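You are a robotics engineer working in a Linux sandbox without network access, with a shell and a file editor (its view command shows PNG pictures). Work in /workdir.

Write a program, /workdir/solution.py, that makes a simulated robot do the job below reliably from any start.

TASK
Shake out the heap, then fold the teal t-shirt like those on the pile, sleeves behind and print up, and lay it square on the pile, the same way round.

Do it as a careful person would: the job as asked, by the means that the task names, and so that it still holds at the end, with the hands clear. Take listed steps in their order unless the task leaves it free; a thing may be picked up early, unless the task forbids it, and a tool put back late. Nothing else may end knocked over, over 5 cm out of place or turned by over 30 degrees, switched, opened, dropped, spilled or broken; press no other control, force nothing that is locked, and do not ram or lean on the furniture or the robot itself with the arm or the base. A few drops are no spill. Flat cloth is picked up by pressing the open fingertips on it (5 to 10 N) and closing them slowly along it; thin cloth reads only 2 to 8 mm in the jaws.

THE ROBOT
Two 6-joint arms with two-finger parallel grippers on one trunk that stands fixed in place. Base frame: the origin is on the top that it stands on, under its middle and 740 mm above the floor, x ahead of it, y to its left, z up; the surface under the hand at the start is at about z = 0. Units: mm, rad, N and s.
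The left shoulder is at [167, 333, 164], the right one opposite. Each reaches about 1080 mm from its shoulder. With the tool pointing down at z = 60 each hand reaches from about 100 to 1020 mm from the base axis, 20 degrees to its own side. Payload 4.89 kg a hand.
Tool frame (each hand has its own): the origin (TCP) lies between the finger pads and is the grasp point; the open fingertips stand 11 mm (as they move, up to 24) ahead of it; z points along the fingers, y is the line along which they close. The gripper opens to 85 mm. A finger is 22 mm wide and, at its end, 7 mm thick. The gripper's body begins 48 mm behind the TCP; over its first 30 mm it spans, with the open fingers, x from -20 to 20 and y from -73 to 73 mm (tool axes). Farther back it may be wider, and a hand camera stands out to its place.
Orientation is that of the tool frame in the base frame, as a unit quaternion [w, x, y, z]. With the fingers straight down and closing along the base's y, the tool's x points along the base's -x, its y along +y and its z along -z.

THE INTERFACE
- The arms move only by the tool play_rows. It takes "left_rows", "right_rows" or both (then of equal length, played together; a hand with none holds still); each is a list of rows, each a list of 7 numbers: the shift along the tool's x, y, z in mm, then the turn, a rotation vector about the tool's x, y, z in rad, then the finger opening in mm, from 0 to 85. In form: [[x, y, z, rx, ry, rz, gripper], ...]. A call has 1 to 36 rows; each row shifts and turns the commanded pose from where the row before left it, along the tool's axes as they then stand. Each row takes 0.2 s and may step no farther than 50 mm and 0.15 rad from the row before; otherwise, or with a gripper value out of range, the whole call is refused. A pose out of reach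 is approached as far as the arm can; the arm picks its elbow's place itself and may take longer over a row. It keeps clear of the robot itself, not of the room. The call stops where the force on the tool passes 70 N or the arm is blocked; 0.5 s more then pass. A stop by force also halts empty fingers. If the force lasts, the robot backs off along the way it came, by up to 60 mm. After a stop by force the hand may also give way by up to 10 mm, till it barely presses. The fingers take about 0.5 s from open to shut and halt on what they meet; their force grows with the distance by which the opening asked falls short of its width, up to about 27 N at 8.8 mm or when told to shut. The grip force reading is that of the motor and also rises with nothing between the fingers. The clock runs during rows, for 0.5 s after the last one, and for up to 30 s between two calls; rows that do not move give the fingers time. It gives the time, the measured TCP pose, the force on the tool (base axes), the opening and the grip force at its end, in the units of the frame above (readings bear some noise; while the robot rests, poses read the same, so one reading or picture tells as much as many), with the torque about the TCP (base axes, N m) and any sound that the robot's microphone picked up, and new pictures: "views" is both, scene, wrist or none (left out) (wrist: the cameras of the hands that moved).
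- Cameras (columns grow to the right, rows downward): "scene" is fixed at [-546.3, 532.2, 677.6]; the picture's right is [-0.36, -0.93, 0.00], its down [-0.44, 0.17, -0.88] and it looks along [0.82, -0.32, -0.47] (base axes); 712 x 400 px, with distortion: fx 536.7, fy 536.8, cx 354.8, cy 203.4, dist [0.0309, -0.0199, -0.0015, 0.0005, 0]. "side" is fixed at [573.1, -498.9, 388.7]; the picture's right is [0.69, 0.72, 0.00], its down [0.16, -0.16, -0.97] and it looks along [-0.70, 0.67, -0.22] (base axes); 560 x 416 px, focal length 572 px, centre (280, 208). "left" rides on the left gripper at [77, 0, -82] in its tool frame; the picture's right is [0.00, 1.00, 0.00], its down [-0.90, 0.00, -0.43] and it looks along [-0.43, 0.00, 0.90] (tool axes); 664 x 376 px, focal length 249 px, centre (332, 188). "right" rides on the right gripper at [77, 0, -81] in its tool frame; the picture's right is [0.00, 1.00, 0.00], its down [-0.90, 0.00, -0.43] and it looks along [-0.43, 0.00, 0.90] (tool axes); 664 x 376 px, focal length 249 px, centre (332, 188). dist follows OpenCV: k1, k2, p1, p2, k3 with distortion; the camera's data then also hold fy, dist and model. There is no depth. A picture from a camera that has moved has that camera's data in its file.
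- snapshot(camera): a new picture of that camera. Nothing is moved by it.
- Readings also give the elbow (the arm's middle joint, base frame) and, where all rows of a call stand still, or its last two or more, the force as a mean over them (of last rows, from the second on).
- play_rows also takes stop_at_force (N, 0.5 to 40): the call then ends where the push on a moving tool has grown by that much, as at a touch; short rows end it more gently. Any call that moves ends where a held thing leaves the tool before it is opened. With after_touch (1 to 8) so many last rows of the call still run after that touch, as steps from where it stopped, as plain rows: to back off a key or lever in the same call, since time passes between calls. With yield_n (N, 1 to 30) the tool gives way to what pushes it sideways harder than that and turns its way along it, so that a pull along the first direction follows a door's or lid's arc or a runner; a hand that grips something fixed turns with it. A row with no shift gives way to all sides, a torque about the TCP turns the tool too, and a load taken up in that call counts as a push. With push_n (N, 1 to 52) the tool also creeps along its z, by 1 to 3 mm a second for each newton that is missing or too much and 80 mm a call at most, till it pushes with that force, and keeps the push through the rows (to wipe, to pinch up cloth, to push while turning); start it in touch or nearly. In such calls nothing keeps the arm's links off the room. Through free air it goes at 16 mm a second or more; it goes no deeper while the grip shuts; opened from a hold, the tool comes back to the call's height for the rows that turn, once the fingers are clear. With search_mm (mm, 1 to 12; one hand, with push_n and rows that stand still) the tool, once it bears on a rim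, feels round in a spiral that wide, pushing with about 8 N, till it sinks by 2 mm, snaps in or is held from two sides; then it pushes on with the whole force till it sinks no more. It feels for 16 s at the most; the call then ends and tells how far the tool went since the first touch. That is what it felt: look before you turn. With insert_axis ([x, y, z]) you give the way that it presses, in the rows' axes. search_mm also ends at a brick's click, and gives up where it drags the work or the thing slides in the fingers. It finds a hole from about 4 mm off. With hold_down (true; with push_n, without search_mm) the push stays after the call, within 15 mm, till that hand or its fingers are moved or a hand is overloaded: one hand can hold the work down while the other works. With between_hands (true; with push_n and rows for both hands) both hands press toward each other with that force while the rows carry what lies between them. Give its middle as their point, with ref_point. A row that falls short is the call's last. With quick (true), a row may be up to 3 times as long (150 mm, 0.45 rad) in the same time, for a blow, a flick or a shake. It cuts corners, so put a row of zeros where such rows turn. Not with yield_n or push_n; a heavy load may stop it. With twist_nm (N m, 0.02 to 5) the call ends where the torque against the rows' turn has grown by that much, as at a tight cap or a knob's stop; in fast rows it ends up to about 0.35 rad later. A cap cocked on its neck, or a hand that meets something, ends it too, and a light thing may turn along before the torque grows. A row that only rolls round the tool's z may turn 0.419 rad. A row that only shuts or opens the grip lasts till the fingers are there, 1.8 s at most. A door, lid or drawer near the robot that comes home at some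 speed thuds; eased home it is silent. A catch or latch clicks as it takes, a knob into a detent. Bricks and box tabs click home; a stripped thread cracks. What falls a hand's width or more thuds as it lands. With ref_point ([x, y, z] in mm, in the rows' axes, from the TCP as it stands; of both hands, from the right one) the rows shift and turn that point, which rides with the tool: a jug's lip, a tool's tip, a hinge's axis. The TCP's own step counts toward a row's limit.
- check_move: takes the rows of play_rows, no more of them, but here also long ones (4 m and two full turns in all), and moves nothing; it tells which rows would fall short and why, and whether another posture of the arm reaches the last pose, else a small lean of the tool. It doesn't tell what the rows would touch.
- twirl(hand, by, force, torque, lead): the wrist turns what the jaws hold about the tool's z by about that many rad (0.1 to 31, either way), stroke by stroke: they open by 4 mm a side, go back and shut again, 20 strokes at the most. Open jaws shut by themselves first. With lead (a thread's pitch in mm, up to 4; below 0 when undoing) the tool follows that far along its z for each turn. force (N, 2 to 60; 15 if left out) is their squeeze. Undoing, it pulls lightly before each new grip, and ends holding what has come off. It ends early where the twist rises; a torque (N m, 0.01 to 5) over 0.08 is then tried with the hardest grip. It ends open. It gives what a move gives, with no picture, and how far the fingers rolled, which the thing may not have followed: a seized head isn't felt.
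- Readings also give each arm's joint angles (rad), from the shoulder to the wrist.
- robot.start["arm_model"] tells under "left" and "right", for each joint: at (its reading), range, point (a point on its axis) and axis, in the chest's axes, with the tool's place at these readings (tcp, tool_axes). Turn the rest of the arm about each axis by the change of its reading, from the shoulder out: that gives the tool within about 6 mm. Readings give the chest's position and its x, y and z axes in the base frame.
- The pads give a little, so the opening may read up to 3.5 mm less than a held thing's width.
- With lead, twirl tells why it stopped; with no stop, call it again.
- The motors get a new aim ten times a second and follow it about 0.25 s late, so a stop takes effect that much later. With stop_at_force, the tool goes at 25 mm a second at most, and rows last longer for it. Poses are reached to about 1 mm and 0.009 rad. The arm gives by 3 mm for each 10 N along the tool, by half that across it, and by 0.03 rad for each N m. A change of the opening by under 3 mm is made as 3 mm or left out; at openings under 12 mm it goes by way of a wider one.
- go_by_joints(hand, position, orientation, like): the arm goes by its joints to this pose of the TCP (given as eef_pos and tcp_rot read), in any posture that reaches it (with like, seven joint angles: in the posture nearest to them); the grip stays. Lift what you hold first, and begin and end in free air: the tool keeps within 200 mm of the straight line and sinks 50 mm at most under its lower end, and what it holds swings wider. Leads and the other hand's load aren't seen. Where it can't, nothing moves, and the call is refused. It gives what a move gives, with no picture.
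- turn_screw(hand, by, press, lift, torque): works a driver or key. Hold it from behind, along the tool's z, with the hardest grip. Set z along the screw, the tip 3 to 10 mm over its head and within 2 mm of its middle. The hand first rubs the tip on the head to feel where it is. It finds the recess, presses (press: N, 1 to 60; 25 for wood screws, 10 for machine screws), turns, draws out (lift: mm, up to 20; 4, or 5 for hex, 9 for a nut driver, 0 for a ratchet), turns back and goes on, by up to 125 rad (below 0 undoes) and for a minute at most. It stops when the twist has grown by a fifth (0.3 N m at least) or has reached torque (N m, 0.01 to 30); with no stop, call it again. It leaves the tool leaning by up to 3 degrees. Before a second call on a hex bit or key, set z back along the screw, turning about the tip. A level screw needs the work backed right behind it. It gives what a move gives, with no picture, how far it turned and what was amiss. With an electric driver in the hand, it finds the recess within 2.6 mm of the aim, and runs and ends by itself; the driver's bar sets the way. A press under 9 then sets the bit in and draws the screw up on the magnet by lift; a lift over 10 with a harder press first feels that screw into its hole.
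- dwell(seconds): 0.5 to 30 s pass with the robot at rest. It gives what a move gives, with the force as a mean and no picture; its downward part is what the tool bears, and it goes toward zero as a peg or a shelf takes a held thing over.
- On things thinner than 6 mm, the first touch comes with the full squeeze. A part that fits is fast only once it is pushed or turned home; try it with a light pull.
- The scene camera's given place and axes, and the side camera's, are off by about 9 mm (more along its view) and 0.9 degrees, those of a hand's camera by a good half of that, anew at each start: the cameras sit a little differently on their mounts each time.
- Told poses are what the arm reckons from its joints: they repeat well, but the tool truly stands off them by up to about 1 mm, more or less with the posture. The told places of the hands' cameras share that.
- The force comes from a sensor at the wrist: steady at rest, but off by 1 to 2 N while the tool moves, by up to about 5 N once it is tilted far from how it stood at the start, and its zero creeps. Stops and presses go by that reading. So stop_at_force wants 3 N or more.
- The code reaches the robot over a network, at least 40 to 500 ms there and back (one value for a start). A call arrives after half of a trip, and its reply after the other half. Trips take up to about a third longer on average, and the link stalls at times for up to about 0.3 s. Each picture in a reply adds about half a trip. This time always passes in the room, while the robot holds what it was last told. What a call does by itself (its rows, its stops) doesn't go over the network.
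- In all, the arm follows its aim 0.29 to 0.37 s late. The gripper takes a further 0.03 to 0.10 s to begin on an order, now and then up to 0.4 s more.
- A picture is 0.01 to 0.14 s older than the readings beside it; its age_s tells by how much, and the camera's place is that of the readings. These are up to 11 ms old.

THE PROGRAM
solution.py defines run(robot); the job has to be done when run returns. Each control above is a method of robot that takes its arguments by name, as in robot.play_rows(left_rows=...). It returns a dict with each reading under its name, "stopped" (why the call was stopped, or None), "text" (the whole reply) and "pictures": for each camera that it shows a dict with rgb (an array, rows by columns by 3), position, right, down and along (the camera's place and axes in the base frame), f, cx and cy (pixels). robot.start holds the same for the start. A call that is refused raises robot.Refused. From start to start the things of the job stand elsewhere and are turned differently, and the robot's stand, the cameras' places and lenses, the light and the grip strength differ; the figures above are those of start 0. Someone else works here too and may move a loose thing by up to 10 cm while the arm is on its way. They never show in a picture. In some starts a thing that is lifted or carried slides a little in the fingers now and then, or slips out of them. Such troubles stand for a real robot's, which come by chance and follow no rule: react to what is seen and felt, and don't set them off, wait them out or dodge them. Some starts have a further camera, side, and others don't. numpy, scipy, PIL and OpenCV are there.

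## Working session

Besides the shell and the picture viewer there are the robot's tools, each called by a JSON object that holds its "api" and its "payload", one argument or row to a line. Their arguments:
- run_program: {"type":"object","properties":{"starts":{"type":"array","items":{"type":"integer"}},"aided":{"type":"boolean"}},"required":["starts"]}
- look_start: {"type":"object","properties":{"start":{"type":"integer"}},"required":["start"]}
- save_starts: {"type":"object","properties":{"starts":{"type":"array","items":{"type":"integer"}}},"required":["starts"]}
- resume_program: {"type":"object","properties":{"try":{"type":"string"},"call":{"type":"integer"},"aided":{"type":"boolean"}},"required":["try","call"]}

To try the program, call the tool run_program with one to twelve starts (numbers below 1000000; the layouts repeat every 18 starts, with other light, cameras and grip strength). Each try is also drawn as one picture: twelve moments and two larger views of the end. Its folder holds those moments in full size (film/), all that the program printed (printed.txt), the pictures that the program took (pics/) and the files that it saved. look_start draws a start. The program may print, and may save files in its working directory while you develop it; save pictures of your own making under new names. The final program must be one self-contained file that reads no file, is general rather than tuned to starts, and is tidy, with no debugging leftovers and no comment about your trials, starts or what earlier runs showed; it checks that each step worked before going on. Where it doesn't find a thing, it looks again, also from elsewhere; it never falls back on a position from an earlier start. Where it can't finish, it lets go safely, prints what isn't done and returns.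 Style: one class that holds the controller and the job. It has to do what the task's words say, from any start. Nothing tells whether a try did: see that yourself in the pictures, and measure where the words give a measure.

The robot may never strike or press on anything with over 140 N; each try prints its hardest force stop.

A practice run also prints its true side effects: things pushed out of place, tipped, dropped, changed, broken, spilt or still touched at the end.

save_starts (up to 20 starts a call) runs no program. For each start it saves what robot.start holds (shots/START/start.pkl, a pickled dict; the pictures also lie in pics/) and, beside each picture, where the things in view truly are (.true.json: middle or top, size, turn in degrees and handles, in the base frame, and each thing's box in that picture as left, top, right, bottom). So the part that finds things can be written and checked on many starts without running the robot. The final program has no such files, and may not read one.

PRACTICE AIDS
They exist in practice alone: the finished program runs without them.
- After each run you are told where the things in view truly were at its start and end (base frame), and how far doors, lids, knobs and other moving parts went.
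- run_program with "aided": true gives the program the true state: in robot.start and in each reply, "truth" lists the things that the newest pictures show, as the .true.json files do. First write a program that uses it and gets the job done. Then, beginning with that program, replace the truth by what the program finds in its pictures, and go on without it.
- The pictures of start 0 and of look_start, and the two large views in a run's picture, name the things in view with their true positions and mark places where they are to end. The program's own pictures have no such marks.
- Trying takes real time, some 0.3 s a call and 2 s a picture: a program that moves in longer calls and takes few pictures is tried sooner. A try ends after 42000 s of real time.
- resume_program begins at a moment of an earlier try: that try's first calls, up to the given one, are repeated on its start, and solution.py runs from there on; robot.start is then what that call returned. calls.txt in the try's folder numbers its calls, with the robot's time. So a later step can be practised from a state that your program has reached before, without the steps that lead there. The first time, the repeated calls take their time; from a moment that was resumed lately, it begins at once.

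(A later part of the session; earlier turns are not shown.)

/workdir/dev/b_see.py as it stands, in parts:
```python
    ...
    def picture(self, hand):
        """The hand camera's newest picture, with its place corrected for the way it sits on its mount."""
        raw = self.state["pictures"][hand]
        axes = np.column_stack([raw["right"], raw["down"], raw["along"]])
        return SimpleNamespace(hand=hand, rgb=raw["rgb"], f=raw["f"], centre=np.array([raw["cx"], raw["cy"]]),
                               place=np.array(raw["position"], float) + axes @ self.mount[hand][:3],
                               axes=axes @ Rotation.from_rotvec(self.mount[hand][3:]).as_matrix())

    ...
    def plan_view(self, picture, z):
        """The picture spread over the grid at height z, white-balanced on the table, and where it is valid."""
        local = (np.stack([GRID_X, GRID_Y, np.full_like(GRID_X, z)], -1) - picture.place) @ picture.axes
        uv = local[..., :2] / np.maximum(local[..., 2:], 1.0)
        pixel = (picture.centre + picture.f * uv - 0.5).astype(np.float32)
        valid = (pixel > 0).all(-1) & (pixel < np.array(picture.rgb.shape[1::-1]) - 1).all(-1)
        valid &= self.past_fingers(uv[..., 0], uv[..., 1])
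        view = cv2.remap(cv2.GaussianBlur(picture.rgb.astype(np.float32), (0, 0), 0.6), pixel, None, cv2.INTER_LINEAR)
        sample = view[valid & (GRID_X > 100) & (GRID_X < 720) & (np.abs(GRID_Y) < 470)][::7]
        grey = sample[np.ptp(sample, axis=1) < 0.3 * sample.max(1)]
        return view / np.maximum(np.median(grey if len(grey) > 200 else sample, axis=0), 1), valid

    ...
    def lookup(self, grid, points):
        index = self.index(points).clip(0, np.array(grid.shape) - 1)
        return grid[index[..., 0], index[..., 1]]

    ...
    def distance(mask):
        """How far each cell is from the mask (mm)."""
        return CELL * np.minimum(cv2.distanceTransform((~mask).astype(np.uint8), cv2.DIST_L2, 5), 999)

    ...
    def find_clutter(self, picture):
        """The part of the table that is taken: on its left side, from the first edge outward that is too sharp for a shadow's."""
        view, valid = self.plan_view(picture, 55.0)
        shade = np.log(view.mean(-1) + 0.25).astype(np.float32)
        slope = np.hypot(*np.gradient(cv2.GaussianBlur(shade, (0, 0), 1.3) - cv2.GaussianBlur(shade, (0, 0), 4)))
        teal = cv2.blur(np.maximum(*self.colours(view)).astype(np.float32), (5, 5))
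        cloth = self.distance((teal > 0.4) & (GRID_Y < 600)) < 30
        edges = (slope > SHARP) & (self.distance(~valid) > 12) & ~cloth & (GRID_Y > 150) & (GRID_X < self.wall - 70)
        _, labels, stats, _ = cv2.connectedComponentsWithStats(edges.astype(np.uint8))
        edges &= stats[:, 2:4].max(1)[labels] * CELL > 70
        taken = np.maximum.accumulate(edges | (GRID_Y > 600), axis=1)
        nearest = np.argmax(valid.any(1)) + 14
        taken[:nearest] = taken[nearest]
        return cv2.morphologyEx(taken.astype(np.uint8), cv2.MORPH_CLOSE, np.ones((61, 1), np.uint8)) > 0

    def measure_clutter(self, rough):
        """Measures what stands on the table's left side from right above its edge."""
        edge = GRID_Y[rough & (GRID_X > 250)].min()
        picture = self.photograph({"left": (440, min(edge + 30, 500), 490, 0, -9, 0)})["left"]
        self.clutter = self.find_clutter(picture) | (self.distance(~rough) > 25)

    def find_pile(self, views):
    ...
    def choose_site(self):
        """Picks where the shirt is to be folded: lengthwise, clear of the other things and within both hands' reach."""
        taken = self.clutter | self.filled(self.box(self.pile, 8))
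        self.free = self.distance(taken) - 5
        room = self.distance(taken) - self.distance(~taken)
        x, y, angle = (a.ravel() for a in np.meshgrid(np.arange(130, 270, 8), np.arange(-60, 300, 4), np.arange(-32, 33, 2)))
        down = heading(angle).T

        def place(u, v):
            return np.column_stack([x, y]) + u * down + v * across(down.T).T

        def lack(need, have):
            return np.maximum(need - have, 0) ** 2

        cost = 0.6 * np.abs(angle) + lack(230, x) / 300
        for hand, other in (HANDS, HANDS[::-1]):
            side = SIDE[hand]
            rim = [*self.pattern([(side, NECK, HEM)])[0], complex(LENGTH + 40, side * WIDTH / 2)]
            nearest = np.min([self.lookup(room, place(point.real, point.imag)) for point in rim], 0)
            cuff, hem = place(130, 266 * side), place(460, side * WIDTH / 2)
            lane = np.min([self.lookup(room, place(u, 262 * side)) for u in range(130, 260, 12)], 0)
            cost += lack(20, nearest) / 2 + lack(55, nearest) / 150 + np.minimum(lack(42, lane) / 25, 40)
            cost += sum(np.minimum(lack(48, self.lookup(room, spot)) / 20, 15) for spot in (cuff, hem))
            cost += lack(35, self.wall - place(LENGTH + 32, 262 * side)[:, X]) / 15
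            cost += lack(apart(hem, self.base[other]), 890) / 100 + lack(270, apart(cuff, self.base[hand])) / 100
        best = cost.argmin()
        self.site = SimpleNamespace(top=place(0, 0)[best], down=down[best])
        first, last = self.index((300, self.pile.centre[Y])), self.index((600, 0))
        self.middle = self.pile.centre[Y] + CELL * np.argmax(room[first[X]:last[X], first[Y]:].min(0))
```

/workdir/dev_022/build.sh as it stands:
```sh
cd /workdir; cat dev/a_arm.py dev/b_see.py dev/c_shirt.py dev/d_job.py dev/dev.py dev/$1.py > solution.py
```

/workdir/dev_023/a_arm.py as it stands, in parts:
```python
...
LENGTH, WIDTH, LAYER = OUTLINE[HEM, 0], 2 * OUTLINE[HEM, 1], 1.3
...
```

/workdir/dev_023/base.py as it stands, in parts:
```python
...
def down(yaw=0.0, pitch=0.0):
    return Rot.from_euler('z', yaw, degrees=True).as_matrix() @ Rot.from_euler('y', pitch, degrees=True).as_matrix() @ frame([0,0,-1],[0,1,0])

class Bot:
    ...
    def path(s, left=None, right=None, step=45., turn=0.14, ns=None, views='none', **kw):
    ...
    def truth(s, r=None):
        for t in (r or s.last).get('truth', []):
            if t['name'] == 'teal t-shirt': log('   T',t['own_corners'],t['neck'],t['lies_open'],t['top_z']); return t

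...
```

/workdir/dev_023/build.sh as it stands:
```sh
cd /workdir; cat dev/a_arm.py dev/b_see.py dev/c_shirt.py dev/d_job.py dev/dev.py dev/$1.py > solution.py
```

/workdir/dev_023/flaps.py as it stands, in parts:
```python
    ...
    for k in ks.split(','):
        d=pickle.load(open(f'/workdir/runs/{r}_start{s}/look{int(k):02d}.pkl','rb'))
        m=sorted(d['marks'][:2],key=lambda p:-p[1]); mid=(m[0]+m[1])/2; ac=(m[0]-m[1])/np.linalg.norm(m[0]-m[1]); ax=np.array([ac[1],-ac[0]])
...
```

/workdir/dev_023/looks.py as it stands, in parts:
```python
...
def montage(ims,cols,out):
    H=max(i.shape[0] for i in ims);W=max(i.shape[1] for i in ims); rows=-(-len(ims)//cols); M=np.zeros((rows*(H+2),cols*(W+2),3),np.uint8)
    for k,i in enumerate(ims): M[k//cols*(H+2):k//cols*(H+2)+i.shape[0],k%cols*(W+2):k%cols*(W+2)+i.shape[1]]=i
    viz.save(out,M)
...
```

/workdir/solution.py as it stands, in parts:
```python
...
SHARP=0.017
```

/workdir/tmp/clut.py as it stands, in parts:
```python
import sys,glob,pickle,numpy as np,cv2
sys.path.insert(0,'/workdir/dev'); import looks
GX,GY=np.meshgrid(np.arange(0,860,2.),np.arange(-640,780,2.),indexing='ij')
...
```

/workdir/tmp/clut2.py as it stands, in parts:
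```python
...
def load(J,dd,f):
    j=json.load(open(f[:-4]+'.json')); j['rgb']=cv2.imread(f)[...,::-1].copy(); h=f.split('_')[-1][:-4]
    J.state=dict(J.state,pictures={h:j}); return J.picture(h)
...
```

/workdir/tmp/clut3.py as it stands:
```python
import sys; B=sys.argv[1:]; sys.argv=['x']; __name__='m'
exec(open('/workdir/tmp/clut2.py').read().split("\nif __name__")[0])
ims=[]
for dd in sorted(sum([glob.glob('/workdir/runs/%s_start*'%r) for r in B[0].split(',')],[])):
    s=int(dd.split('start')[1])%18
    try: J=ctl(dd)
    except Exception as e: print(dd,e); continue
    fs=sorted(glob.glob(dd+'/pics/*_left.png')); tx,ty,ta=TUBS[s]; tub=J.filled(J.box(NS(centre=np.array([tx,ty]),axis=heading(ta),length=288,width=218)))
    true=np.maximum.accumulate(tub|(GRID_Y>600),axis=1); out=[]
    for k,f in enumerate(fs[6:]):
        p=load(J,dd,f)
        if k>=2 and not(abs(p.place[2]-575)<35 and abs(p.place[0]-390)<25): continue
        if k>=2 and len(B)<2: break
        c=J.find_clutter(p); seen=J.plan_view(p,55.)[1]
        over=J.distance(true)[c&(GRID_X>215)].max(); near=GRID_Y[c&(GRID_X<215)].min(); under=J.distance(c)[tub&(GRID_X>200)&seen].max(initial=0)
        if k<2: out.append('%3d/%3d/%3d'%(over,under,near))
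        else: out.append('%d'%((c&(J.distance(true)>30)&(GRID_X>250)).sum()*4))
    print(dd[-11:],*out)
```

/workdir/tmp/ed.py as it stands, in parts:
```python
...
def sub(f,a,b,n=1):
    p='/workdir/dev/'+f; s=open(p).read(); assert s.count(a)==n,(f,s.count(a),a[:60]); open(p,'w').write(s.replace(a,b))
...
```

View /workdir/tmp/m.png

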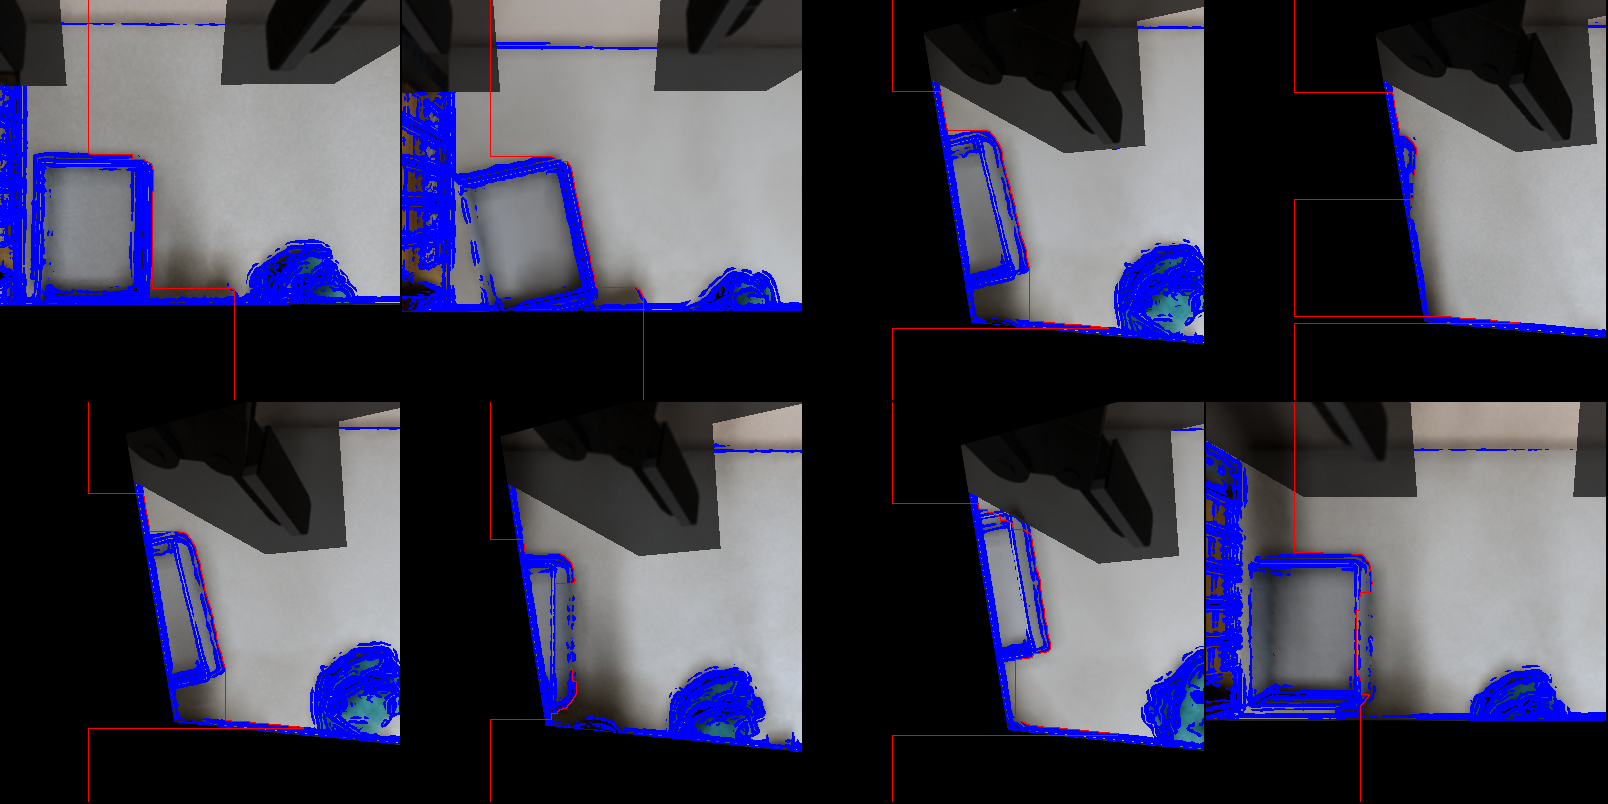

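```bash
cd /workdir && python3 - <<'E'
import sys; sys.path.insert(0,'tmp')
from ed import *
sub('b_see.py',"        view = cv2.remap(cv2.GaussianBlur(picture.rgb.astype(np.float32), (0, 0), 0.6), pixel, None, cv2.INTER_LINEAR)\n",
"        smooth = cv2.GaussianBlur(picture.rgb.astype(np.float32), (0, 0), 0.6)\n        view = cv2.remap(smooth, pixel.clip(-9, 9999), None, cv2.INTER_LINEAR, borderMode=cv2.BORDER_REPLICATE)\n")
E
sed -i 's/abs(p.place\[2\]-575)<35/abs(p.place[2]-600)<25/' tmp/clut3.py
for t in 0.012 0.016; do sh dev/build.sh x1; echo "SHARP=$t" >> solution.py; python3 tmp/clut3.py 021,022,023 all 2>&1 | cut -c1-120; done
```

```text
021_start12  21/  0/602  46/  0/602 0 0 0 0 12 0 0 0 0
021_start13  22/  0/602  47/  0/602 0 0 0 0 0 0 0 0 0 0 0 0 0
021_start14  26/  0/436  40/  0/250 0 0 0 0 0 0 0 0 0 0 0
021_start15  18/  0/518  51/  6/602 0 0 0 0 0 0 0 0 0 0
021_start16  16/  0/458  36/  2/602 0 0 0 0 0 0 0 0 0 0 0 0 0 0
021_start17  25/  0/602  51/ 12/310 16 0 0 0 12 0 0 0 0
021_start18  22/  0/380  43/ 10/358 0 0 0 0 0 0 0 0 0 0
021_start19  26/  0/458  44/ 38/310 0 0 0 0 0 0 0 0 0 0 0 0 0 0
021_start21  28/  0/446  46/  0/350 0 0 0 0 0 0 0 0 0 0 0 0 0
021_start22  20/  0/376  44/  0/354 0 0 0 0 0 0 0 0 0 0 0 0 0 0 0
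021_start28  36/  4/568  38/ 16/602 16 112 140 12 112 72 224 140 112 112
021_start43  26/  0/602  63/ 10/302 0 0 0 0 0 0 0 0 0 0 0
022_start36  23/  0/376  14/  0/388 0 0 0 0 0 0 0 0 0 0 0 0 0
022_start37  28/  0/458  20/  0/480 0 0 0 0 0 0 12 0 0
022_start39  26/  0/446  18/  0/466 0 0 0 0 0 0 0 0 0 0 0 0 0 0
022_start40  20/  0/374  20/  0/374 0 0 0 0 0 0 0 0 0 0 0 0 0 0 0
022_start42  18/  0/602  16/  0/602 0 0 0 0 0 0 0 0 0 0 0 0 0 0 0
022_start44  22/  0/602  24/  0/602 0 0 0 0 0 0 0 0 0 0 0 0 0 0
022_start45  20/  0/602  20/  0/602 0 0 0 0 0 0 0 0 0 0 0 0
022_start46  34/  0/568  30/  0/572 124 152 232 172 188 224 208 176 152 204 340 204 260 188 236 188
022_start49  21/  0/464  22/  0/434 0 28 44 48 40 0 0 0 56 0 148 60 56 0 0 44 0 0
022_start52  16/  2/430  16/  0/430 0 0 0 0 0 0 0 0 0 0 0 0 0 0 0 0 0
022_start53  21/  0/602  15/  0/602 0 0 0 0 0 0 0 0 0 0 0 0 4 0 0 0 0
022_start61  26/  0/602  22/  0/602 8 176 220 248 168 52 88 132 364 44 272 140 116 420
023_start72  20/  0/384  18/  2/384 0 0 0 0 0 0 0 0 0 0 0 0 0 0 0 0 0
023_start74  22/  0/602  32/  0/288 0 0 0 108 0 0 0 0 0 0 0 0 0 0 0 0 0 0 0 0 0 0 0
023_start75  26/  0/446  34/  0/442 0 0 28 0 0 192 8 88 12 0 0 0 0 0 196 8 4 16 144 332 0
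023_start76  22/  0/378  18/  0/376 0 0 0 0 0 0 0 0 0 0 0 0 0 0 0 0 0 0 0 0 0
023_start77  24/  0/336  16/  0/334 0 0 0 0 0 0 0 0 0 0 0
023_start79  24/  0/602  18/  0/602 0 0 0 0 20 12 0 20 0 0 0 0
023_start82  34/  0/572  30/  0/574 0 168 140 4 140 0 168 4 24 140 4 4 192 4 168
023_start84  22/  0/602  18/  0/602 0 0 0 0 0 0 0 0 0 0 0 0
023_start86  24/  0/442  18/  0/446 0 12 0 0 0 0 0 0 4 0 0 0 4 0 0 0 0 0 0 0 0 0 0 0 16
023_start87  14/  0/602  14/  0/602 0 0 0 0 0 0 0 0 0 0 0 0 0 0 0 0 0 0
023_start88  16/  0/456  14/  0/442 0 0 0 0 0 0 0 0 0 0 0 0
023_start89  25/  0/602 219/  0/300 8 0 0 44 0 8 8 0 0 0 0 0 0
021_start12  20/  0/602  43/ 36/602 0 0 0 0 0 0 0 0 0
021_start13  20/  0/602   0/200/602 0 0 0 0 0 0 0 0 0 0 0 0 0
021_start14  20/  0/454  40/  0/298 0 0 0 0 0 0 0 0 0 0 0
021_start15  16/  0/518  47/ 12/602 0 0 0 0 0 0 0 0 0 0
021_start16  14/  2/460  33/  2/602 0 0 0 0 0 0 0 0 0 0 0 0 0 0
021_start17  19/  0/602  49/ 12/312 0 0 0 0 0 0 0 0 0
021_start18  20/  0/386  39/ 10/360 0 0 0 0 0 0 0 0 0 0
021_start19  20/  0/472  42/ 86/316 0 0 0 0 0 0 0 0 0 0 0 0 0 0
021_start21  26/  0/448  46/  0/352 0 0 0 0 0 0 0 0 0 0 0 0 0
021_start22  20/  0/376  40/  0/356 0 0 0 0 0 0 0 0 0 0 0 0 0 0 0
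021_start28  34/  5/568  38/ 16/602 16 32 140 4 32 24 224 40 32 32
021_start43  22/  0/602   8/ 46/316 0 0 0 0 0 0 0 0 0 0 0
022_start36  16/  0/384  12/  0/388 0 0 0 0 0 0 0 0 0 0 0 0 0
022_start37  22/  0/480  18/  0/480 0 0 0 0 0 0 0 0 0
022_start39  18/  0/466  18/  0/468 0 0 0 0 0 0 0 0 0 0 0 0 0 0
022_start40  18/  2/376  18/  0/376 0 0 0 0 0 0 0 0 0 0 0 0 0 0 0
022_start42  18/  2/602  16/  0/602 0 0 0 0 0 0 0 0 0 0 0 0 0 0 0
022_start44  22/  0/602  22/  0/602 0 0 0 0 0 0 0 0 0 0 0 0 0 0
022_start45  18/  0/602  20/  0/602 0 0 0 0 0 0 0 0 0 0 0 0
022_start46  32/  0/570  30/  0/572 28 128 200 172 188 224 180 176 128 176 300 176 224 188 204 160
022_start49  20/  0/602  20/  0/602 0 0 0 0 0 0 0 0 0 0 0 0 0 0 0 0 0 0
022_start52  16/  4/462  12/  2/462 0 0 0 0 0 0 0 0 0 0 0 0 0 0 0 0 0
022_start53  19/  0/602   9/  2/602 0 0 0 0 0 0 0 0 0 0 0 0 0 0 0 0 0
022_start61  22/  0/602  21/  0/602 0 76 4 16 0 0 4 0 16 0 80 24 0 0
023_start72  18/  0/384  18/  4/386 0 0 0 0 0 0 0 0 0 0 0 0 0 0 0 0 0
023_start74  21/  0/602  18/  2/602 0 0 0 0 0 0 0 0 0 0 0 0 0 0 0 0 0 0 0 0 0 0 0
023_start75  18/  0/458  26/  6/452 0 0 0 0 0 0 0 0 0 0 0 0 0 0 0 0 0 0 0 0 0
023_start76  22/  2/380  16/  4/378 0 0 0 0 0 0 0 0 0 0 0 0 0 0 0 0 0 0 0 0 0
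023_start77  22/  2/338  16/  0/336 0 0 0 0 0 0 0 0 0 0 0
023_start79  22/  0/602  18/  0/602 0 0 0 0 0 0 0 0 0 0 0 0
023_start82  32/  0/572  28/  0/586 0 28 28 0 28 0 28 4 24 28 0 0 32 0 28
023_start84  19/  2/602   8/  0/602 0 0 0 0 0 0 0 0 0 0 0 0
023_start86  19/  0/450  16/  2/448 0 0 0 0 0 0 0 0 0 0 0 0 0 0 0 0 0 0 0 0 0 0 0 0 0
023_start87  12/  2/602  12/  2/602 0 0 0 0 0 0 0 0 0 0 0 0 0 0 0 0 0 0
023_start88  16/  2/458  12/  0/466 0 0 0 0 0 0 0 0 0 0 0 0
023_start89  21/  0/602  19/  0/602 0 0 0 0 0 0 0 0 0 0 0 0 0
```

```bash
cd /workdir && python3 - <<'E'
import sys; sys.path.insert(0,'tmp')
from ed import *
sub('b_see.py',"slope > SHARP","slope > 0.013")
sub('b_see.py',"        self.clutter = self.find_clutter(picture) | (self.distance(~rough) > 25)\n","        self.clutter = (self.find_clutter(picture) & (self.distance(rough) < 14)) | (self.distance(~rough) > 22)\n")
sub('b_see.py',"        cost = 0.6 * np.abs(angle) + lack(230, x) / 300\n","        cost = 0.6 * np.abs(angle) + lack(230, x) / 300 + lack(100, self.lookup(room, place(LENGTH / 2, 0)))\n")
E
sh dev/build.sh x1; PAD=1 XR="(60,790)" YR="(-330,500)" python3 dev/looks.py tmp/m.png 6 3.0 runs/023_start74:5,6,7,8,9,10,11,12,13,14,15,16,17,18,19,20,21,22 && grep -E '^(TROUBLE|flap|misfit|dump|run|shirt)' runs/023_start74/log.txt | cut -c1-200 | tail -70
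```

```text
flap ([0.1, 0.11], [[132.0, 127.0], [120.0, -73.0], [223.0, 121.0], [205.0, -78.0]]) up True
dump 7 unfold
shirt [749.1, 26.1] 179 0.5
misfit [] 8704.0 948.0 0.0
flap None up True
run 405 of 365  w0 t69 z43,80
dump 8 cuffs
shirt [166.4, 143.8] -21 0.5
misfit [] 36524.0 24688.0 0.0
flap ([0.18, 0.13], [[115.0, 81.0], [113.0, -119.0], [193.0, 76.0], [191.0, -125.0]]) up False
dump 9 unfold
shirt [154.6, 154.9] -21 0.5
misfit [] 9408.0 5424.0 0.0
flap None up False
dump 10 tug
shirt [128.7, 186.8] -21 0.4
misfit [] 13796.0 5800.0 0.0
flap None up False
run 406 of 365  w0 t18 z20,80
dump 11 cuffs
shirt [761.5, 48.6] -178 0.5
misfit [] 42892.0 27292.0 176.0
flap ([0.1, 0.12], [[127.0, 114.0], [119.0, -85.0], [237.0, 110.0], [211.0, -90.0]]) up True
dump 12 unfold
shirt [772.0, 66.7] -176 0.6
misfit [] 5044.0 1372.0 0.0
flap None up True
run 391 of 365  w0 t69 z43,80
dump 13 cuffs
shirt [163.4, 149.8] -21 0.5
misfit [] 40452.0 26500.0 0.0
flap ([0.19, 0.14], [[124.0, 84.0], [124.0, -116.0], [224.0, 82.0], [224.0, -118.0]]) up False
dump 14 unfold
shirt [156.7, 164.7] -23 0.5
misfit [] 5368.0 2044.0 0.0
flap None up False
dump 15 tug
shirt [125.4, 163.7] -18 0.6
misfit [] 3644.0 2048.0 0.0
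flap None up False
run 406 of 365  w0 t18 z20,80
dump 16 cuffs
shirt [755.8, 49.5] -179 0.5
misfit [] 40392.0 25944.0 56.0
flap ([0.11, 0.12], [[124.0, 117.0], [120.0, -83.0], [217.0, 116.0], [212.0, -84.0]]) up True
TROUBLE the fingers hold no cloth
dump 17 unfold!
shirt [763.0, 46.3] -180 0.5
misfit [] 39624.0 25096.0 20.0
flap ([0.12, 0.1], [[122.0, 113.0], [116.0, -87.0], [213.0, 110.0], [213.0, -90.0]]) up True
dump 18 unfold
shirt [773.5, 51.1] -179 0.6
misfit [] 3508.0 72.0 0.0
flap None up True
run 391 of 365  w0 t69 z43,80
dump 19 cuffs
shirt [163.4, 147.8] -21 0.5
misfit [] 40192.0 26412.0 0.0
flap ([0.26, 0.21], [[124.0, 84.0], [126.0, -116.0], [223.0, 83.0], [222.0, -117.0]]) up False
dump 20 unfold
shirt [148.6, 162.2] -22 0.6
misfit [] 2608.0 4.0 0.0
dump 21 fold
misfit ['left'] 660.0 196.0 0.0
dump 22 fold
misfit ['left', 'right'] 40.0 40.0 0.0
dump 23 half
misfit ['left', 'right', 'length'] 1660.0 1660.0 148.0
run 217 of 202  w0 t45 z101,101
dump 24 end
```

View /workdir/tmp/m.png

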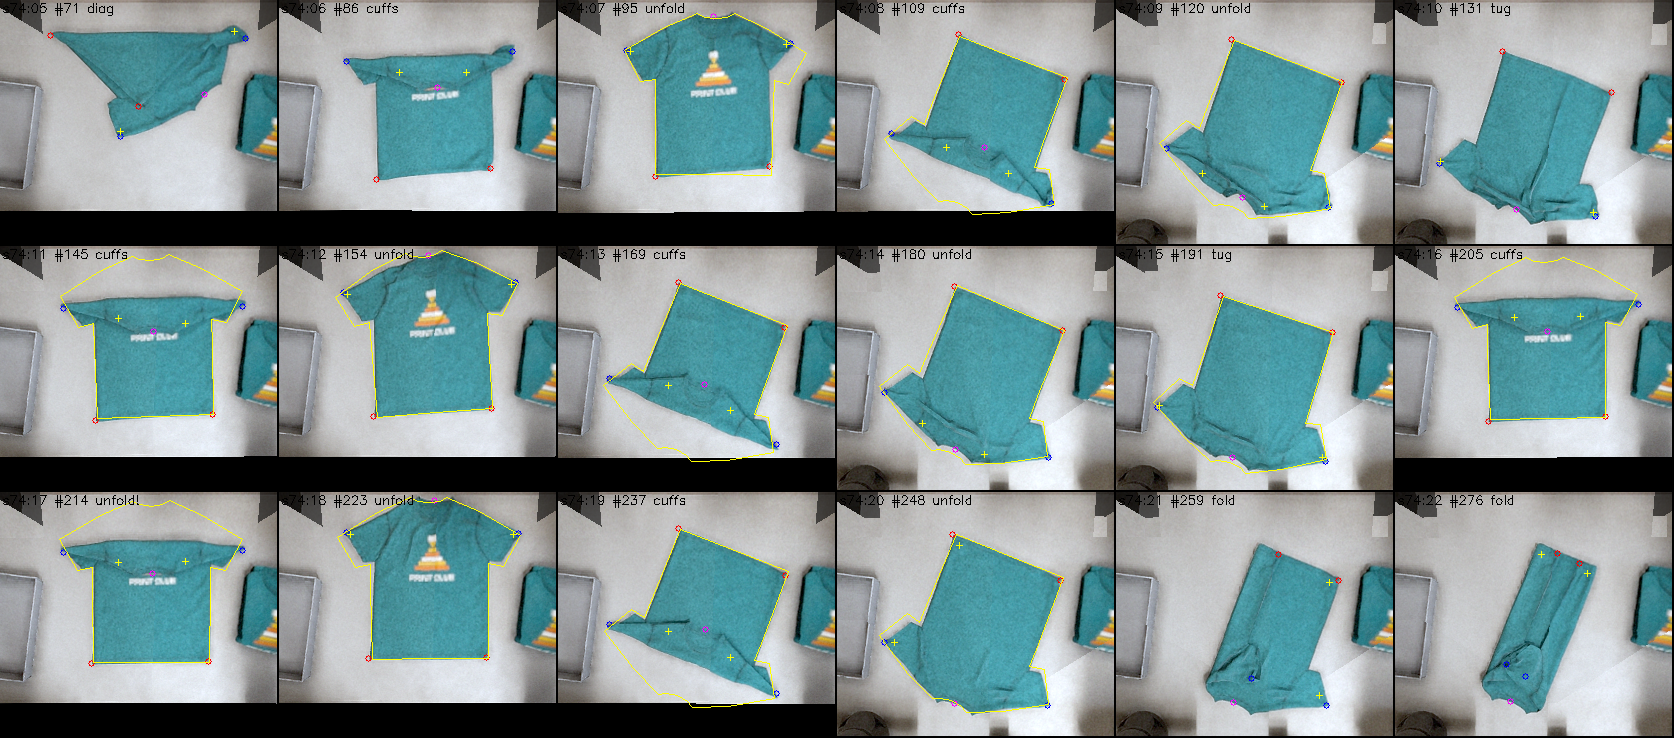

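```bash
cd /workdir && cat dev/unf.py; python3 dev/unf.py 023 | cut -c1-230
```

```text
import sys,glob,re
for r in sys.argv[1:]:
  for d in sorted(glob.glob(f'/workdir/runs/{r}_start*')):
    L=open(d+'/log.txt').read().split('\n')
    for i,l in enumerate(L):
        if l.startswith('>> unfold'):
            prev=[x for x in L[:i] if x.startswith('flap')][-1]; k=[x for x in L[:i] if x.startswith('dump')][-1].split()[1]
            j=i+1; rows=[]; res=''
            while j<len(L) and not L[j].startswith('>>'):
                if L[j].startswith('#'): rows.append(L[j])
                if L[j].startswith('misfit'): res+=L[j][9:]
                if L[j].startswith('TROUBLE'): res+=L[j][7:30]
                if L[j].startswith('LOOK'): res+=' A'+L[j].split()[2][:-5]
                j+=1
            g=[re.findall(r' g(-?[\d.]+)',x) for x in rows]
            P=[re.findall(r'[lr]:\[([^\]]*)\] F\[([^\]]*)\]',x) for x in rows]
            n=next((a for a,x in enumerate(g) if float(x[0])<20),None)
            if n is None: continue
            z=[[p[0].split(',')[2] for p in P[a]] for a in (n-1,n)]; fz=[[p[1].split(',')[2] for p in P[a]] for a in (n-1,n)]
            lean=[p[0].split(',')[4:] for p in P[n]]
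            print(d[-2:],k,'g',g[n],g[min(n+1,len(g)-1)],'z',z,'F',fz,'lean',lean,'|',res,'|',prev[6:18],prev[-5:],sep=' ')
72 5 g ['5.6', '6.8'] ['1.9', '1.9'] z [['4.5', '4.3'], ['4.5', '4.6']] F [['3.4', '2.5'], ['8.0', '6.2']] lean [['-0.1', '0.1'], ['0.2', '0.0']] |  A165 10288.0 4256.0 0.0 | [0.1, 0.12],  True
72 7 g ['5.6', '5.9'] ['2.8', '3.1'] z [['4', '4.5'], ['4.1', '4.5']] F [['4.3', '2.2'], ['9.6', '6.5']] lean [['0.4', '-0.3'], ['0.3', '0.1']] |  A154 21604.0 9136.0 0.0 | [0.32, 0.34] False
72 10 g ['4.7', '4.0'] ['4.7', '4.0'] z [['4', '4.1'], ['4.2', '4.1']] F [['2.6', '3.3'], ['6.9', '6.6']] lean [['0.4', '0.1'], ['0.3', '-0.2']] |  A169 6732.0 1244.0 0.0 | [0.09, 0.13]  True
72 12 g ['0.0', '5.3'] ['40.0', '40.3'] z [['4.3', '4.3'], ['3.9', '4.3']] F [['3.1', '2.7'], ['5.6', '7.9']] lean [['0.3', '-0.2'], ['0.3', '0.1']] |  the fingers hold no cl A130 46348.0 28276.0 76.0 | [0.29, 0.27] False
72 13 g ['5.6', '5.6'] ['5.3', '2.8'] z [['4.1', '4.1'], ['4.4', '4.4']] F [['3.7', '4.7'], ['5.8', '7.5']] lean [['0.6', '-0.1'], ['0.4', '0.3']] |  A167 7644.0 548.0 0.0 | [0.24, 0.16] False
74 6 g ['3.3', '4.0'] ['3.3', '4.0'] z [['4.3', '4.1'], ['4.4', '3.8']] F [['3.6', '2.2'], ['7.3', '8.3']] lean [['-0.1', '-0.1'], ['0.1', '-0.1']] |  A168 8704.0 948.0 0.0 | [0.1, 0.11],  True
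74 8 g ['2.3', '3.6'] ['2.3', '3.6'] z [['4.6', '3.8'], ['4.3', '3.9']] F [['4.5', '3.0'], ['7.9', '7.0']] lean [['0.6', '-0.0'], ['0.2', '-0.0']] |  A165 9408.0 5424.0 0.0 | [0.18, 0.13] False
74 11 g ['2.6', '4.0'] ['2.6', '2.0'] z [['4.5', '4.2'], ['4.4', '3.3']] F [['3.4', '1.5'], ['7.2', '7.7']] lean [['0.2', '0.2'], ['0.3', '0.2']] |  A172 5044.0 1372.0 0.0 | [0.1, 0.12],  True
74 13 g ['2.3', '4.0'] ['2.0', '4.0'] z [['4.1', '4'], ['4.1', '4.2']] F [['4.5', '2.3'], ['7.3', '7.2']] lean [['-0.1', '0.1'], ['0.5', '0.6']] |  A170 5368.0 2044.0 0.0 | [0.19, 0.14] False
74 16 g ['0.0', '2.6'] ['39.9', '40.9'] z [['4.1', '4.2'], ['4.2', '3.9']] F [['5.6', '2.6'], ['7.4', '8.2']] lean [['0.1', '-0.2'], ['0.1', '-0.2']] |  the fingers hold no cl A137 39624.0 25096.0 20.0 | [0.11, 0.12]  True
74 17 g ['2.6', '3.6'] ['2.6', '3.6'] z [['4.4', '3.9'], ['3.9', '3.8']] F [['3.2', '1.9'], ['7.8', '7.1']] lean [['0', '0.3'], ['-0', '-0.2']] |  A174 3508.0 72.0 0.0 | [0.12, 0.1],  True
74 19 g ['3.3', '3.3'] ['3.3', '3.3'] z [['3.9', '3.9'], ['4.4', '4.4']] F [['4.7', '3.6'], ['6.0', '8.1']] lean [['0.4', '-0.3'], ['0.3', '0.1']] |  A174 2608.0 4.0 0.0 | [0.26, 0.21] False
75 8 g ['0.0', '2.9'] ['40.1', '39.5'] z [['4.7', '4.5'], ['3.5', '4.1']] F [['4.2', '2.2'], ['5.7', '5.7']] lean [['0.4', '0.3'], ['0.3', '0.1']] |  the fingers hold no cl A145 30036.0 15504.0 0.0 | [0.16, 0.07]  True
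75 9 g ['1.5', '4.8'] ['1.5', '2.5'] z [['4.1', '4.2'], ['3.7', '4.4']] F [['1.9', '3.9'], ['5.8', '5.4']] lean [['0.1', '-0.3'], ['0.2', '0.1']] |  A158 16544.0 7712.0 0.0 | [0.18, 0.03]  True
75 17 g ['2.5', '6.8'] ['2.5', '3.2'] z [['4.5', '4.3'], ['4.2', '4.3']] F [['2.7', '3.2'], ['6.5', '7.1']] lean [['0.2', '-0.4'], ['0.3', '0.0']] |  A171 4552.0 340.0 0.0 | [0.1, 0.17],  True
76 5 g ['1.6', '6.4'] ['1.6', '2.4'] z [['4.4', '3.8'], ['4.6', '4.1']] F [['4.4', '3.6'], ['7.2', '7.1']] lean [['0.1', '-0.2'], ['0.1', '-0.1']] |  A160 14160.0 6880.0 0.0 | [0.07, 0.11]  True
76 7 g ['1.9', '1.9'] ['2.4', '1.9'] z [['4.5', '4.6'], ['4.2', '3.8']] F [['2.9', '1.3'], ['7.4', '7.3']] lean [['0.6', '-0.0'], ['0.2', '0.3']] |  A166 9488.0 3620.0 0.0 | [0.26, 0.26] False
76 10 g ['2.4', '1.9'] ['2.4', '1.9'] z [['4.6', '4'], ['4.6', '3.8']] F [['2.7', '2.5'], ['7.1', '6.8']] lean [['0.3', '-0.2'], ['0.2', '-0.1']] |  A171 3888.0 904.0 0.0 | [0.12, 0.13]  True
76 12 g ['1.9', '1.9'] ['1.6', '1.9'] z [['4', '4'], ['4.5', '3.7']] F [['5.5', '2.7'], ['7.7', '6.4']] lean [['0.1', '-0.1'], ['0.2', '0.2']] |  A171 4844.0 2912.0 0.0 | [0.26, 0.28] False
76 15 g ['5.1', '5.1'] ['2.4', '2.9'] z [['4.2', '3.8'], ['4.5', '3.8']] F [['4.3', '2.2'], ['6.5', '5.3']] lean [['-0.2', '-0.3'], ['0.1', '0.6']] |  A173 3632.0 684.0 0.0 | [0.12, 0.12]  True
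76 17 g ['4.0', '5.6'] ['2.4', '3.5'] z [['4.3', '4'], ['4.6', '3.8']] F [['4.2', '1.5'], ['6.1', '6.7']] lean [['0.4', '0.1'], ['-0.1', '0.2']] |  A172 3476.0 752.0 0.0 | [0.24, 0.29] False
77 5 g ['1.6', '1.9'] ['1.6', '1.9'] z [['4.3', '4.8'], ['4.1', '4.3']] F [['2.6', '2.0'], ['5.5', '7.8']] lean [['-0', '0.2'], ['0.2', '0.0']] |  A161 14128.0 7956.0 0.0 | [0.1, 0.12],  True
77 7 g ['5.6', '5.6'] ['1.6', '2.8'] z [['4.1', '4.1'], ['4.2', '4.5']] F [['3.5', '3.3'], ['7.8', '7.2']] lean [['0.3', '-0.0'], ['0.7', '0.0']] |  A173 3016.0 1064.0 0.0 | [0.25, 0.22] False
79 8 g ['4.0', '4.3'] ['4.0', '3.6'] z [['4.2', '4.5'], ['4.1', '4.4']] F [['3.4', '2.5'], ['8.1', '8.2']] lean [['0.6', '-0.5'], ['0.3', '0.4']] |  A173 3412.0 188.0 0.0 | [0.33, 0.26] False
82 6 g ['1.2', '3.6'] ['0.9', '3.6'] z [['4.1', '4.1'], ['3.9', '3.6']] F [['3.0', '2.0'], ['8.2', '5.4']] lean [['0.2', '0.0'], ['0.1', '0.1']] |  A149 25908.0 15160.0 0.0 | [0.09, 0.1],  True
82 9 g ['3.2', '4.1'] ['2.0', '4.1'] z [['4.2', '3.7'], ['4.5', '3.9']] F [['3.3', '3.1'], ['6.4', '7.4']] lean [['0.1', '-0.2'], ['-0.2', '0.2']] |  A164 12188.0 6120.0 0.0 | [0.1, 0.12],  True
82 11 g ['4.1', '3.2'] ['3.6', '3.2'] z [['4.6', '4.2'], ['4', '3.9']] F [['2.4', '2.3'], ['8.0', '5.2']] lean [['0.4', '0.1'], ['-0.1', '0.1']] |  A170 5924.0 1280.0 0.0 | [0.26, 0.09] False
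84 6 g ['5.2', '3.9'] ['5.2', '3.9'] z [['4.4', '4.4'], ['4.1', '4.2']] F [['3.3', '3.7'], ['7.4', '7.7']] lean [['-0', '-0.2'], ['0.1', '0.2']] |  A169 6668.0 480.0 0.0 | [0.13, 0.13]  True
84 8 g ['3.6', '4.4'] ['3.6', '3.9'] z [['4.8', '4.1'], ['3.9', '4.4']] F [['1.9', '4.1'], ['7.7', '7.1']] lean [['0.4', '-0.1'], ['0.3', '0.1']] |  A173 2432.0 84.0 0.0 | [0.22, 0.17] False
86 8 g ['2.4', '3.1'] ['2.4', '3.1'] z [['4.7', '4.7'], ['4.1', '4.5']] F [['3.1', '2.7'], ['7.5', '6.9']] lean [['0.6', '-0.2'], ['0.3', '0.0']] |  A157 19136.0 10616.0 0.0 | [0.1, 0.13],  True
86 10 g ['3.8', '4.5'] ['3.8', '4.5'] z [['3.9', '4.4'], ['4.2', '5.2']] F [['4.3', '3.4'], ['6.0', '6.3']] lean [['0.4', '0.1'], ['0.2', '0.0']] |  A117 66668.0 27604.0 6744.0 | [0.29, 0.11] False
86 14 g ['3.1', '3.5'] ['2.8', '3.5'] z [['4.2', '4.4'], ['4.1', '4.3']] F [['3.2', '2.9'], ['5.6', '5.6']] lean [['0.2', '0.1'], ['0', '0.2']] |  A167 7984.0 416.0 0.0 | [0.3, 0.17], False
86 20 g ['2.4', '3.1'] ['2.4', '3.1'] z [['4.5', '5'], ['4.1', '4.4']] F [['2.4', '2.3'], ['7.6', '9.0']] lean [['-0.2', '0.1'], ['0', '-0.3']] |  A167 7120.0 2848.0 0.0 | [0.11, 0.13]  True
86 22 g ['3.5', '3.1'] ['2.8', '3.1'] z [['4.1', '4.2'], ['4.5', '4.7']] F [['4.3', '5.5'], ['5.9', '6.2']] lean [['0.1', '0.1'], ['0.2', '-0.1']] |  A168 5996.0 3492.0 0.0 | [0.27, 0.25] False
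86 25 g ['1.0', '4.9'] ['0.0', '2.4'] z [['4.3', '4.4'], ['4', '4.2']] F [['3.5', '4.1'], ['5.5', '7.1']] lean [['0.2', '-0.1'], ['0.2', '-0.1']] |  stopped in row 10 (lef A157 18052.0 10412.0 0.0 | [0.14, 0.12]  True
87 11 g ['0.7', '5.3'] ['40.8', '40.3'] z [['3.9', '4'], ['4', '3']] F [['3.2', '1.0'], ['6.7', '6.7']] lean [['0.1', '0.1'], ['0.3', '-0.2']] |  the fingers hold no cl A134 41592.0 26120.0 224.0 | [0.08, 0.12]  True
87 12 g ['1.7', '2.4'] ['1.7', '2.4'] z [['4.2', '3.3'], ['4.2', '3.3']] F [['2.5', '2.7'], ['6.2', '7.4']] lean [['0.2', '-0.1'], ['-0.2', '0.5']] |  A169 7072.0 1876.0 0.0 | [0.1, 0.1],   True
87 14 g ['5.3', '3.6'] ['5.3', '3.6'] z [['3.9', '3.9'], ['3.6', '3.2']] F [['3.7', '2.1'], ['8.5', '7.8']] lean [['0', '-0.3'], ['0.4', '0.2']] |  A171 4084.0 968.0 0.0 | [0.29, 0.25] False
88 6 g ['5.1', '2.7'] ['4.8', '2.7'] z [['4.1', '4.4'], ['3.9', '4.2']] F [['1.8', '3.3'], ['7.4', '7.7']] lean [['0.2', '0.0'], ['0.1', '0.2']] |  A168 6352.0 88.0 0.0 | [0.13, 0.14]  True
88 8 g ['3.1', '5.1'] ['2.4', '3.1'] z [['3.6', '4.1'], ['3.8', '4.7']] F [['4.1', '2.8'], ['6.3', '7.1']] lean [['0.1', '-0.2'], ['0.2', '-0.0']] |  A171 3792.0 1064.0 0.0 | [0.25, 0.2], False
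89 5 g ['1.5', '6.0'] ['1.5', '3.5'] z [['4.3', '4.6'], ['4.4', '4.9']] F [['3.7', '4.0'], ['6.0', '6.8']] lean [['-0.1', '0.4'], ['0.1', '0.3']] |  A162 11660.0 5236.0 0.0 | [0.28, 0.16] False
89 7 g ['4.8', '2.0'] ['2.5', '2.0'] z [['4.1', '4.5'], ['4.3', '4.6']] F [['4.1', '4.6'], ['7.5', '7.6']] lean [['-0.1', '0.1'], ['0.2', '-0.2']] |  A172 3140.0 652.0 0.0 | [0.11, 0.13]  True
89 9 g ['4.5', '5.2'] ['2.0', '4.8'] z [['4.2', '4.6'], ['4.4', '4.7']] F [['3.8', '3.4'], ['5.9', '6.7']] lean [['0.3', '-0.1'], ['0.2', '0.1']] |  A170 3828.0 876.0 0.0 | [0.26, 0.24] False
```

```bash
cd /workdir && cat > dev/sh.py <<'E'
"""usage: sh.py 023:74:8,9 ... ; shoulder region in the site's frame"""
import sys,glob,pickle,numpy as np,cv2,os
sys.path.insert(0,'/workdir/dev'); import looks
ims=[]; res=float(os.environ.get('RES',1.5)); U1=int(os.environ.get('U1',290))
for a in sys.argv[1:]:
    r,s,ks=a.split(':')
    for k in ks.split(','):
        d=pickle.load(open(f'/workdir/runs/{r}_start{s}/look{int(k):02d}.pkl','rb')); S=d['self']['site']; ac=np.array([-S.down[1],S.down[0]])
        U,V=np.meshgrid(np.arange(-50,U1,res),np.arange(-300,300,res),indexing='ij'); P=np.dstack([S.top+U[...,None]*S.down+V[...,None]*ac,3+0*U])
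        best=np.full(U.shape,1e9); out=np.zeros(U.shape+(3,),'f4')
        for c in d['pics']:
            D=P-c['position']; dep=np.maximum(D@c['along'],1); u=D@c['right']/dep; v=D@c['down']/dep; col=c['cx']+c['f']*u-.5; row=c['cy']+c['f']*v-.5; H,W=c['rgb'].shape[:2]
            ok=(col>0)&(col<W-1)&(row>0)&(row<H-1)&((v<0.13)|((np.abs(u)<0.27)&(v<0.62))|(v<0.13+0.62*(np.abs(u)-0.62)))
            im=cv2.remap(c['rgb'].astype('f4'),col.astype('f4'),row.astype('f4'),cv2.INTER_CUBIC); t=ok&(im[...,1]>1.5*im[...,0])
            if t.sum()<50: continue
            im=im/np.median(im[t][:,1])*150; cost=np.where(ok,np.linalg.norm(D,axis=-1),1e8); m=cost<best; out[m]=im[m]; best=np.minimum(best,cost)
        im=((out-60)*1.5).clip(0,255).astype(np.uint8); px=lambda p:(int(((np.array(p[:2])-S.top)@ac+300)/res),int(((np.array(p[:2])-S.top)@S.down+50)/res))
        for t in d.get('truth') or []:
            if t['name']=='teal t-shirt': cv2.circle(im,px(t['neck']),3,(255,0,255),1)
        for p in d.get('marks',[]): cv2.drawMarker(im,px(p),(255,255,0),cv2.MARKER_CROSS,7)
        for l in d.get('lines',[]): cv2.polylines(im,[np.array([px(p) for p in l])],True,(255,0,0),1)
        cv2.putText(im,f"{s}:{k} {d['label']}",(2,12),0,.45,(0,0,0),1); ims.append(im)
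looks.montage(ims,int(os.environ.get('COLS',4)),'/workdir/tmp/m.png')
E
python3 dev/sh.py 023:72:7,8 023:74:8,9,13,14 023:76:7,8,12,13 023:86:10,11,22,23 023:89:5,6
```

```text
(no output)
```

View /workdir/tmp/m.png

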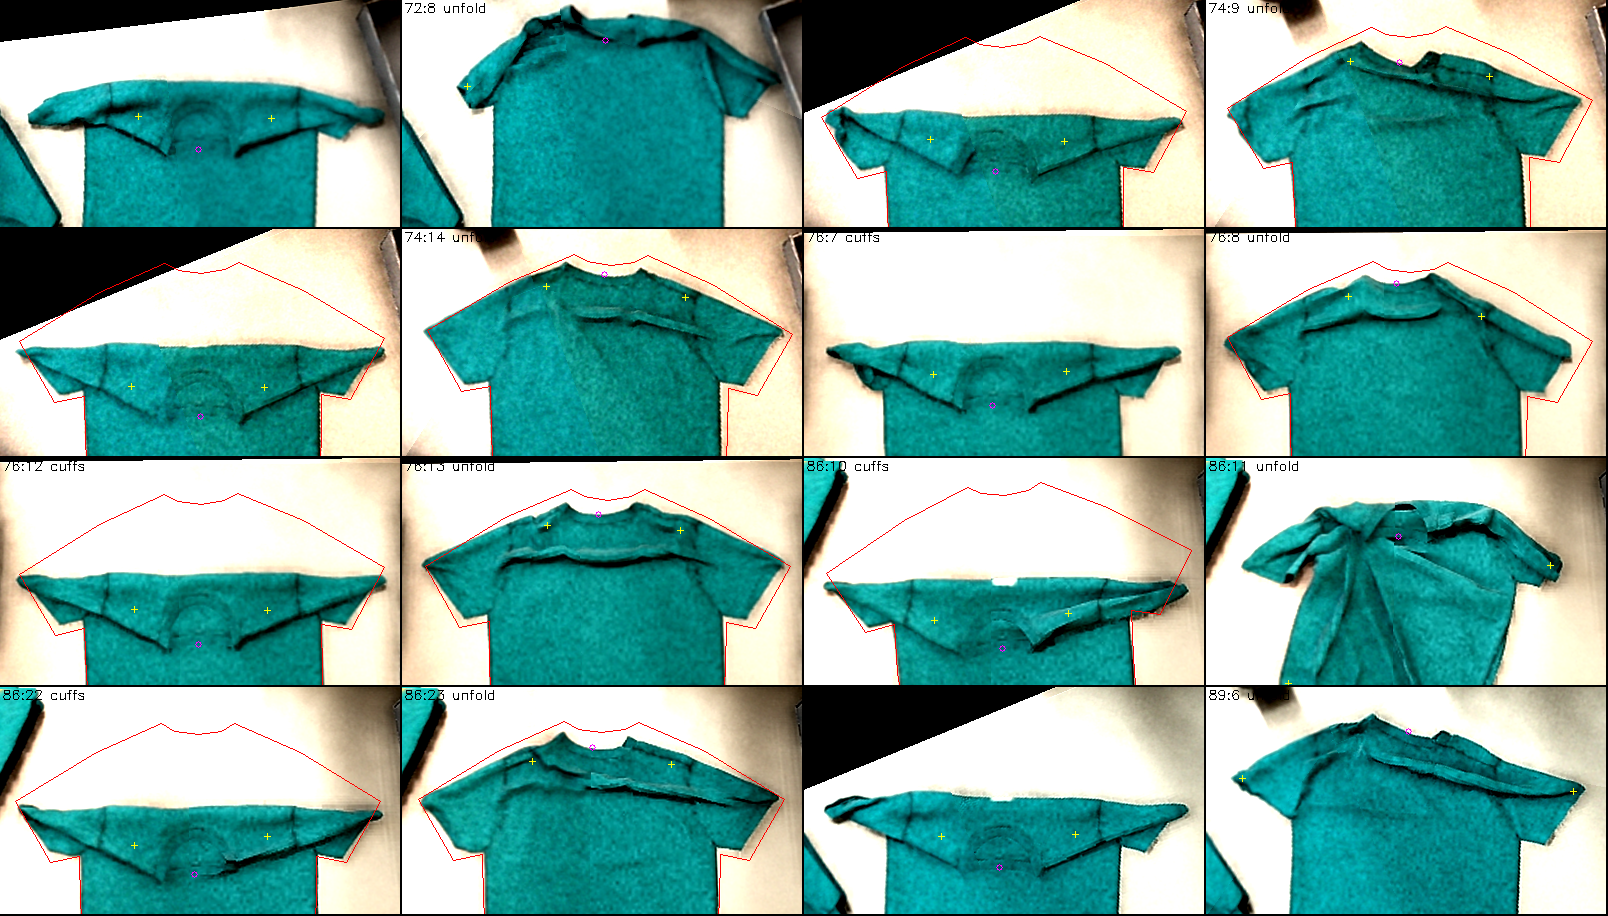

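```bash
cd /workdir && cp tmp/m.png tmp/m0.png; python3 dev/sh.py 023:74:19,20 023:76:17,18 023:77:7,8 023:79:8,9 023:82:11,12 023:84:8,9 023:88:8,9 023:89:9,10 && cp tmp/m.png tmp/m1.png
```

```text
(no output)
```

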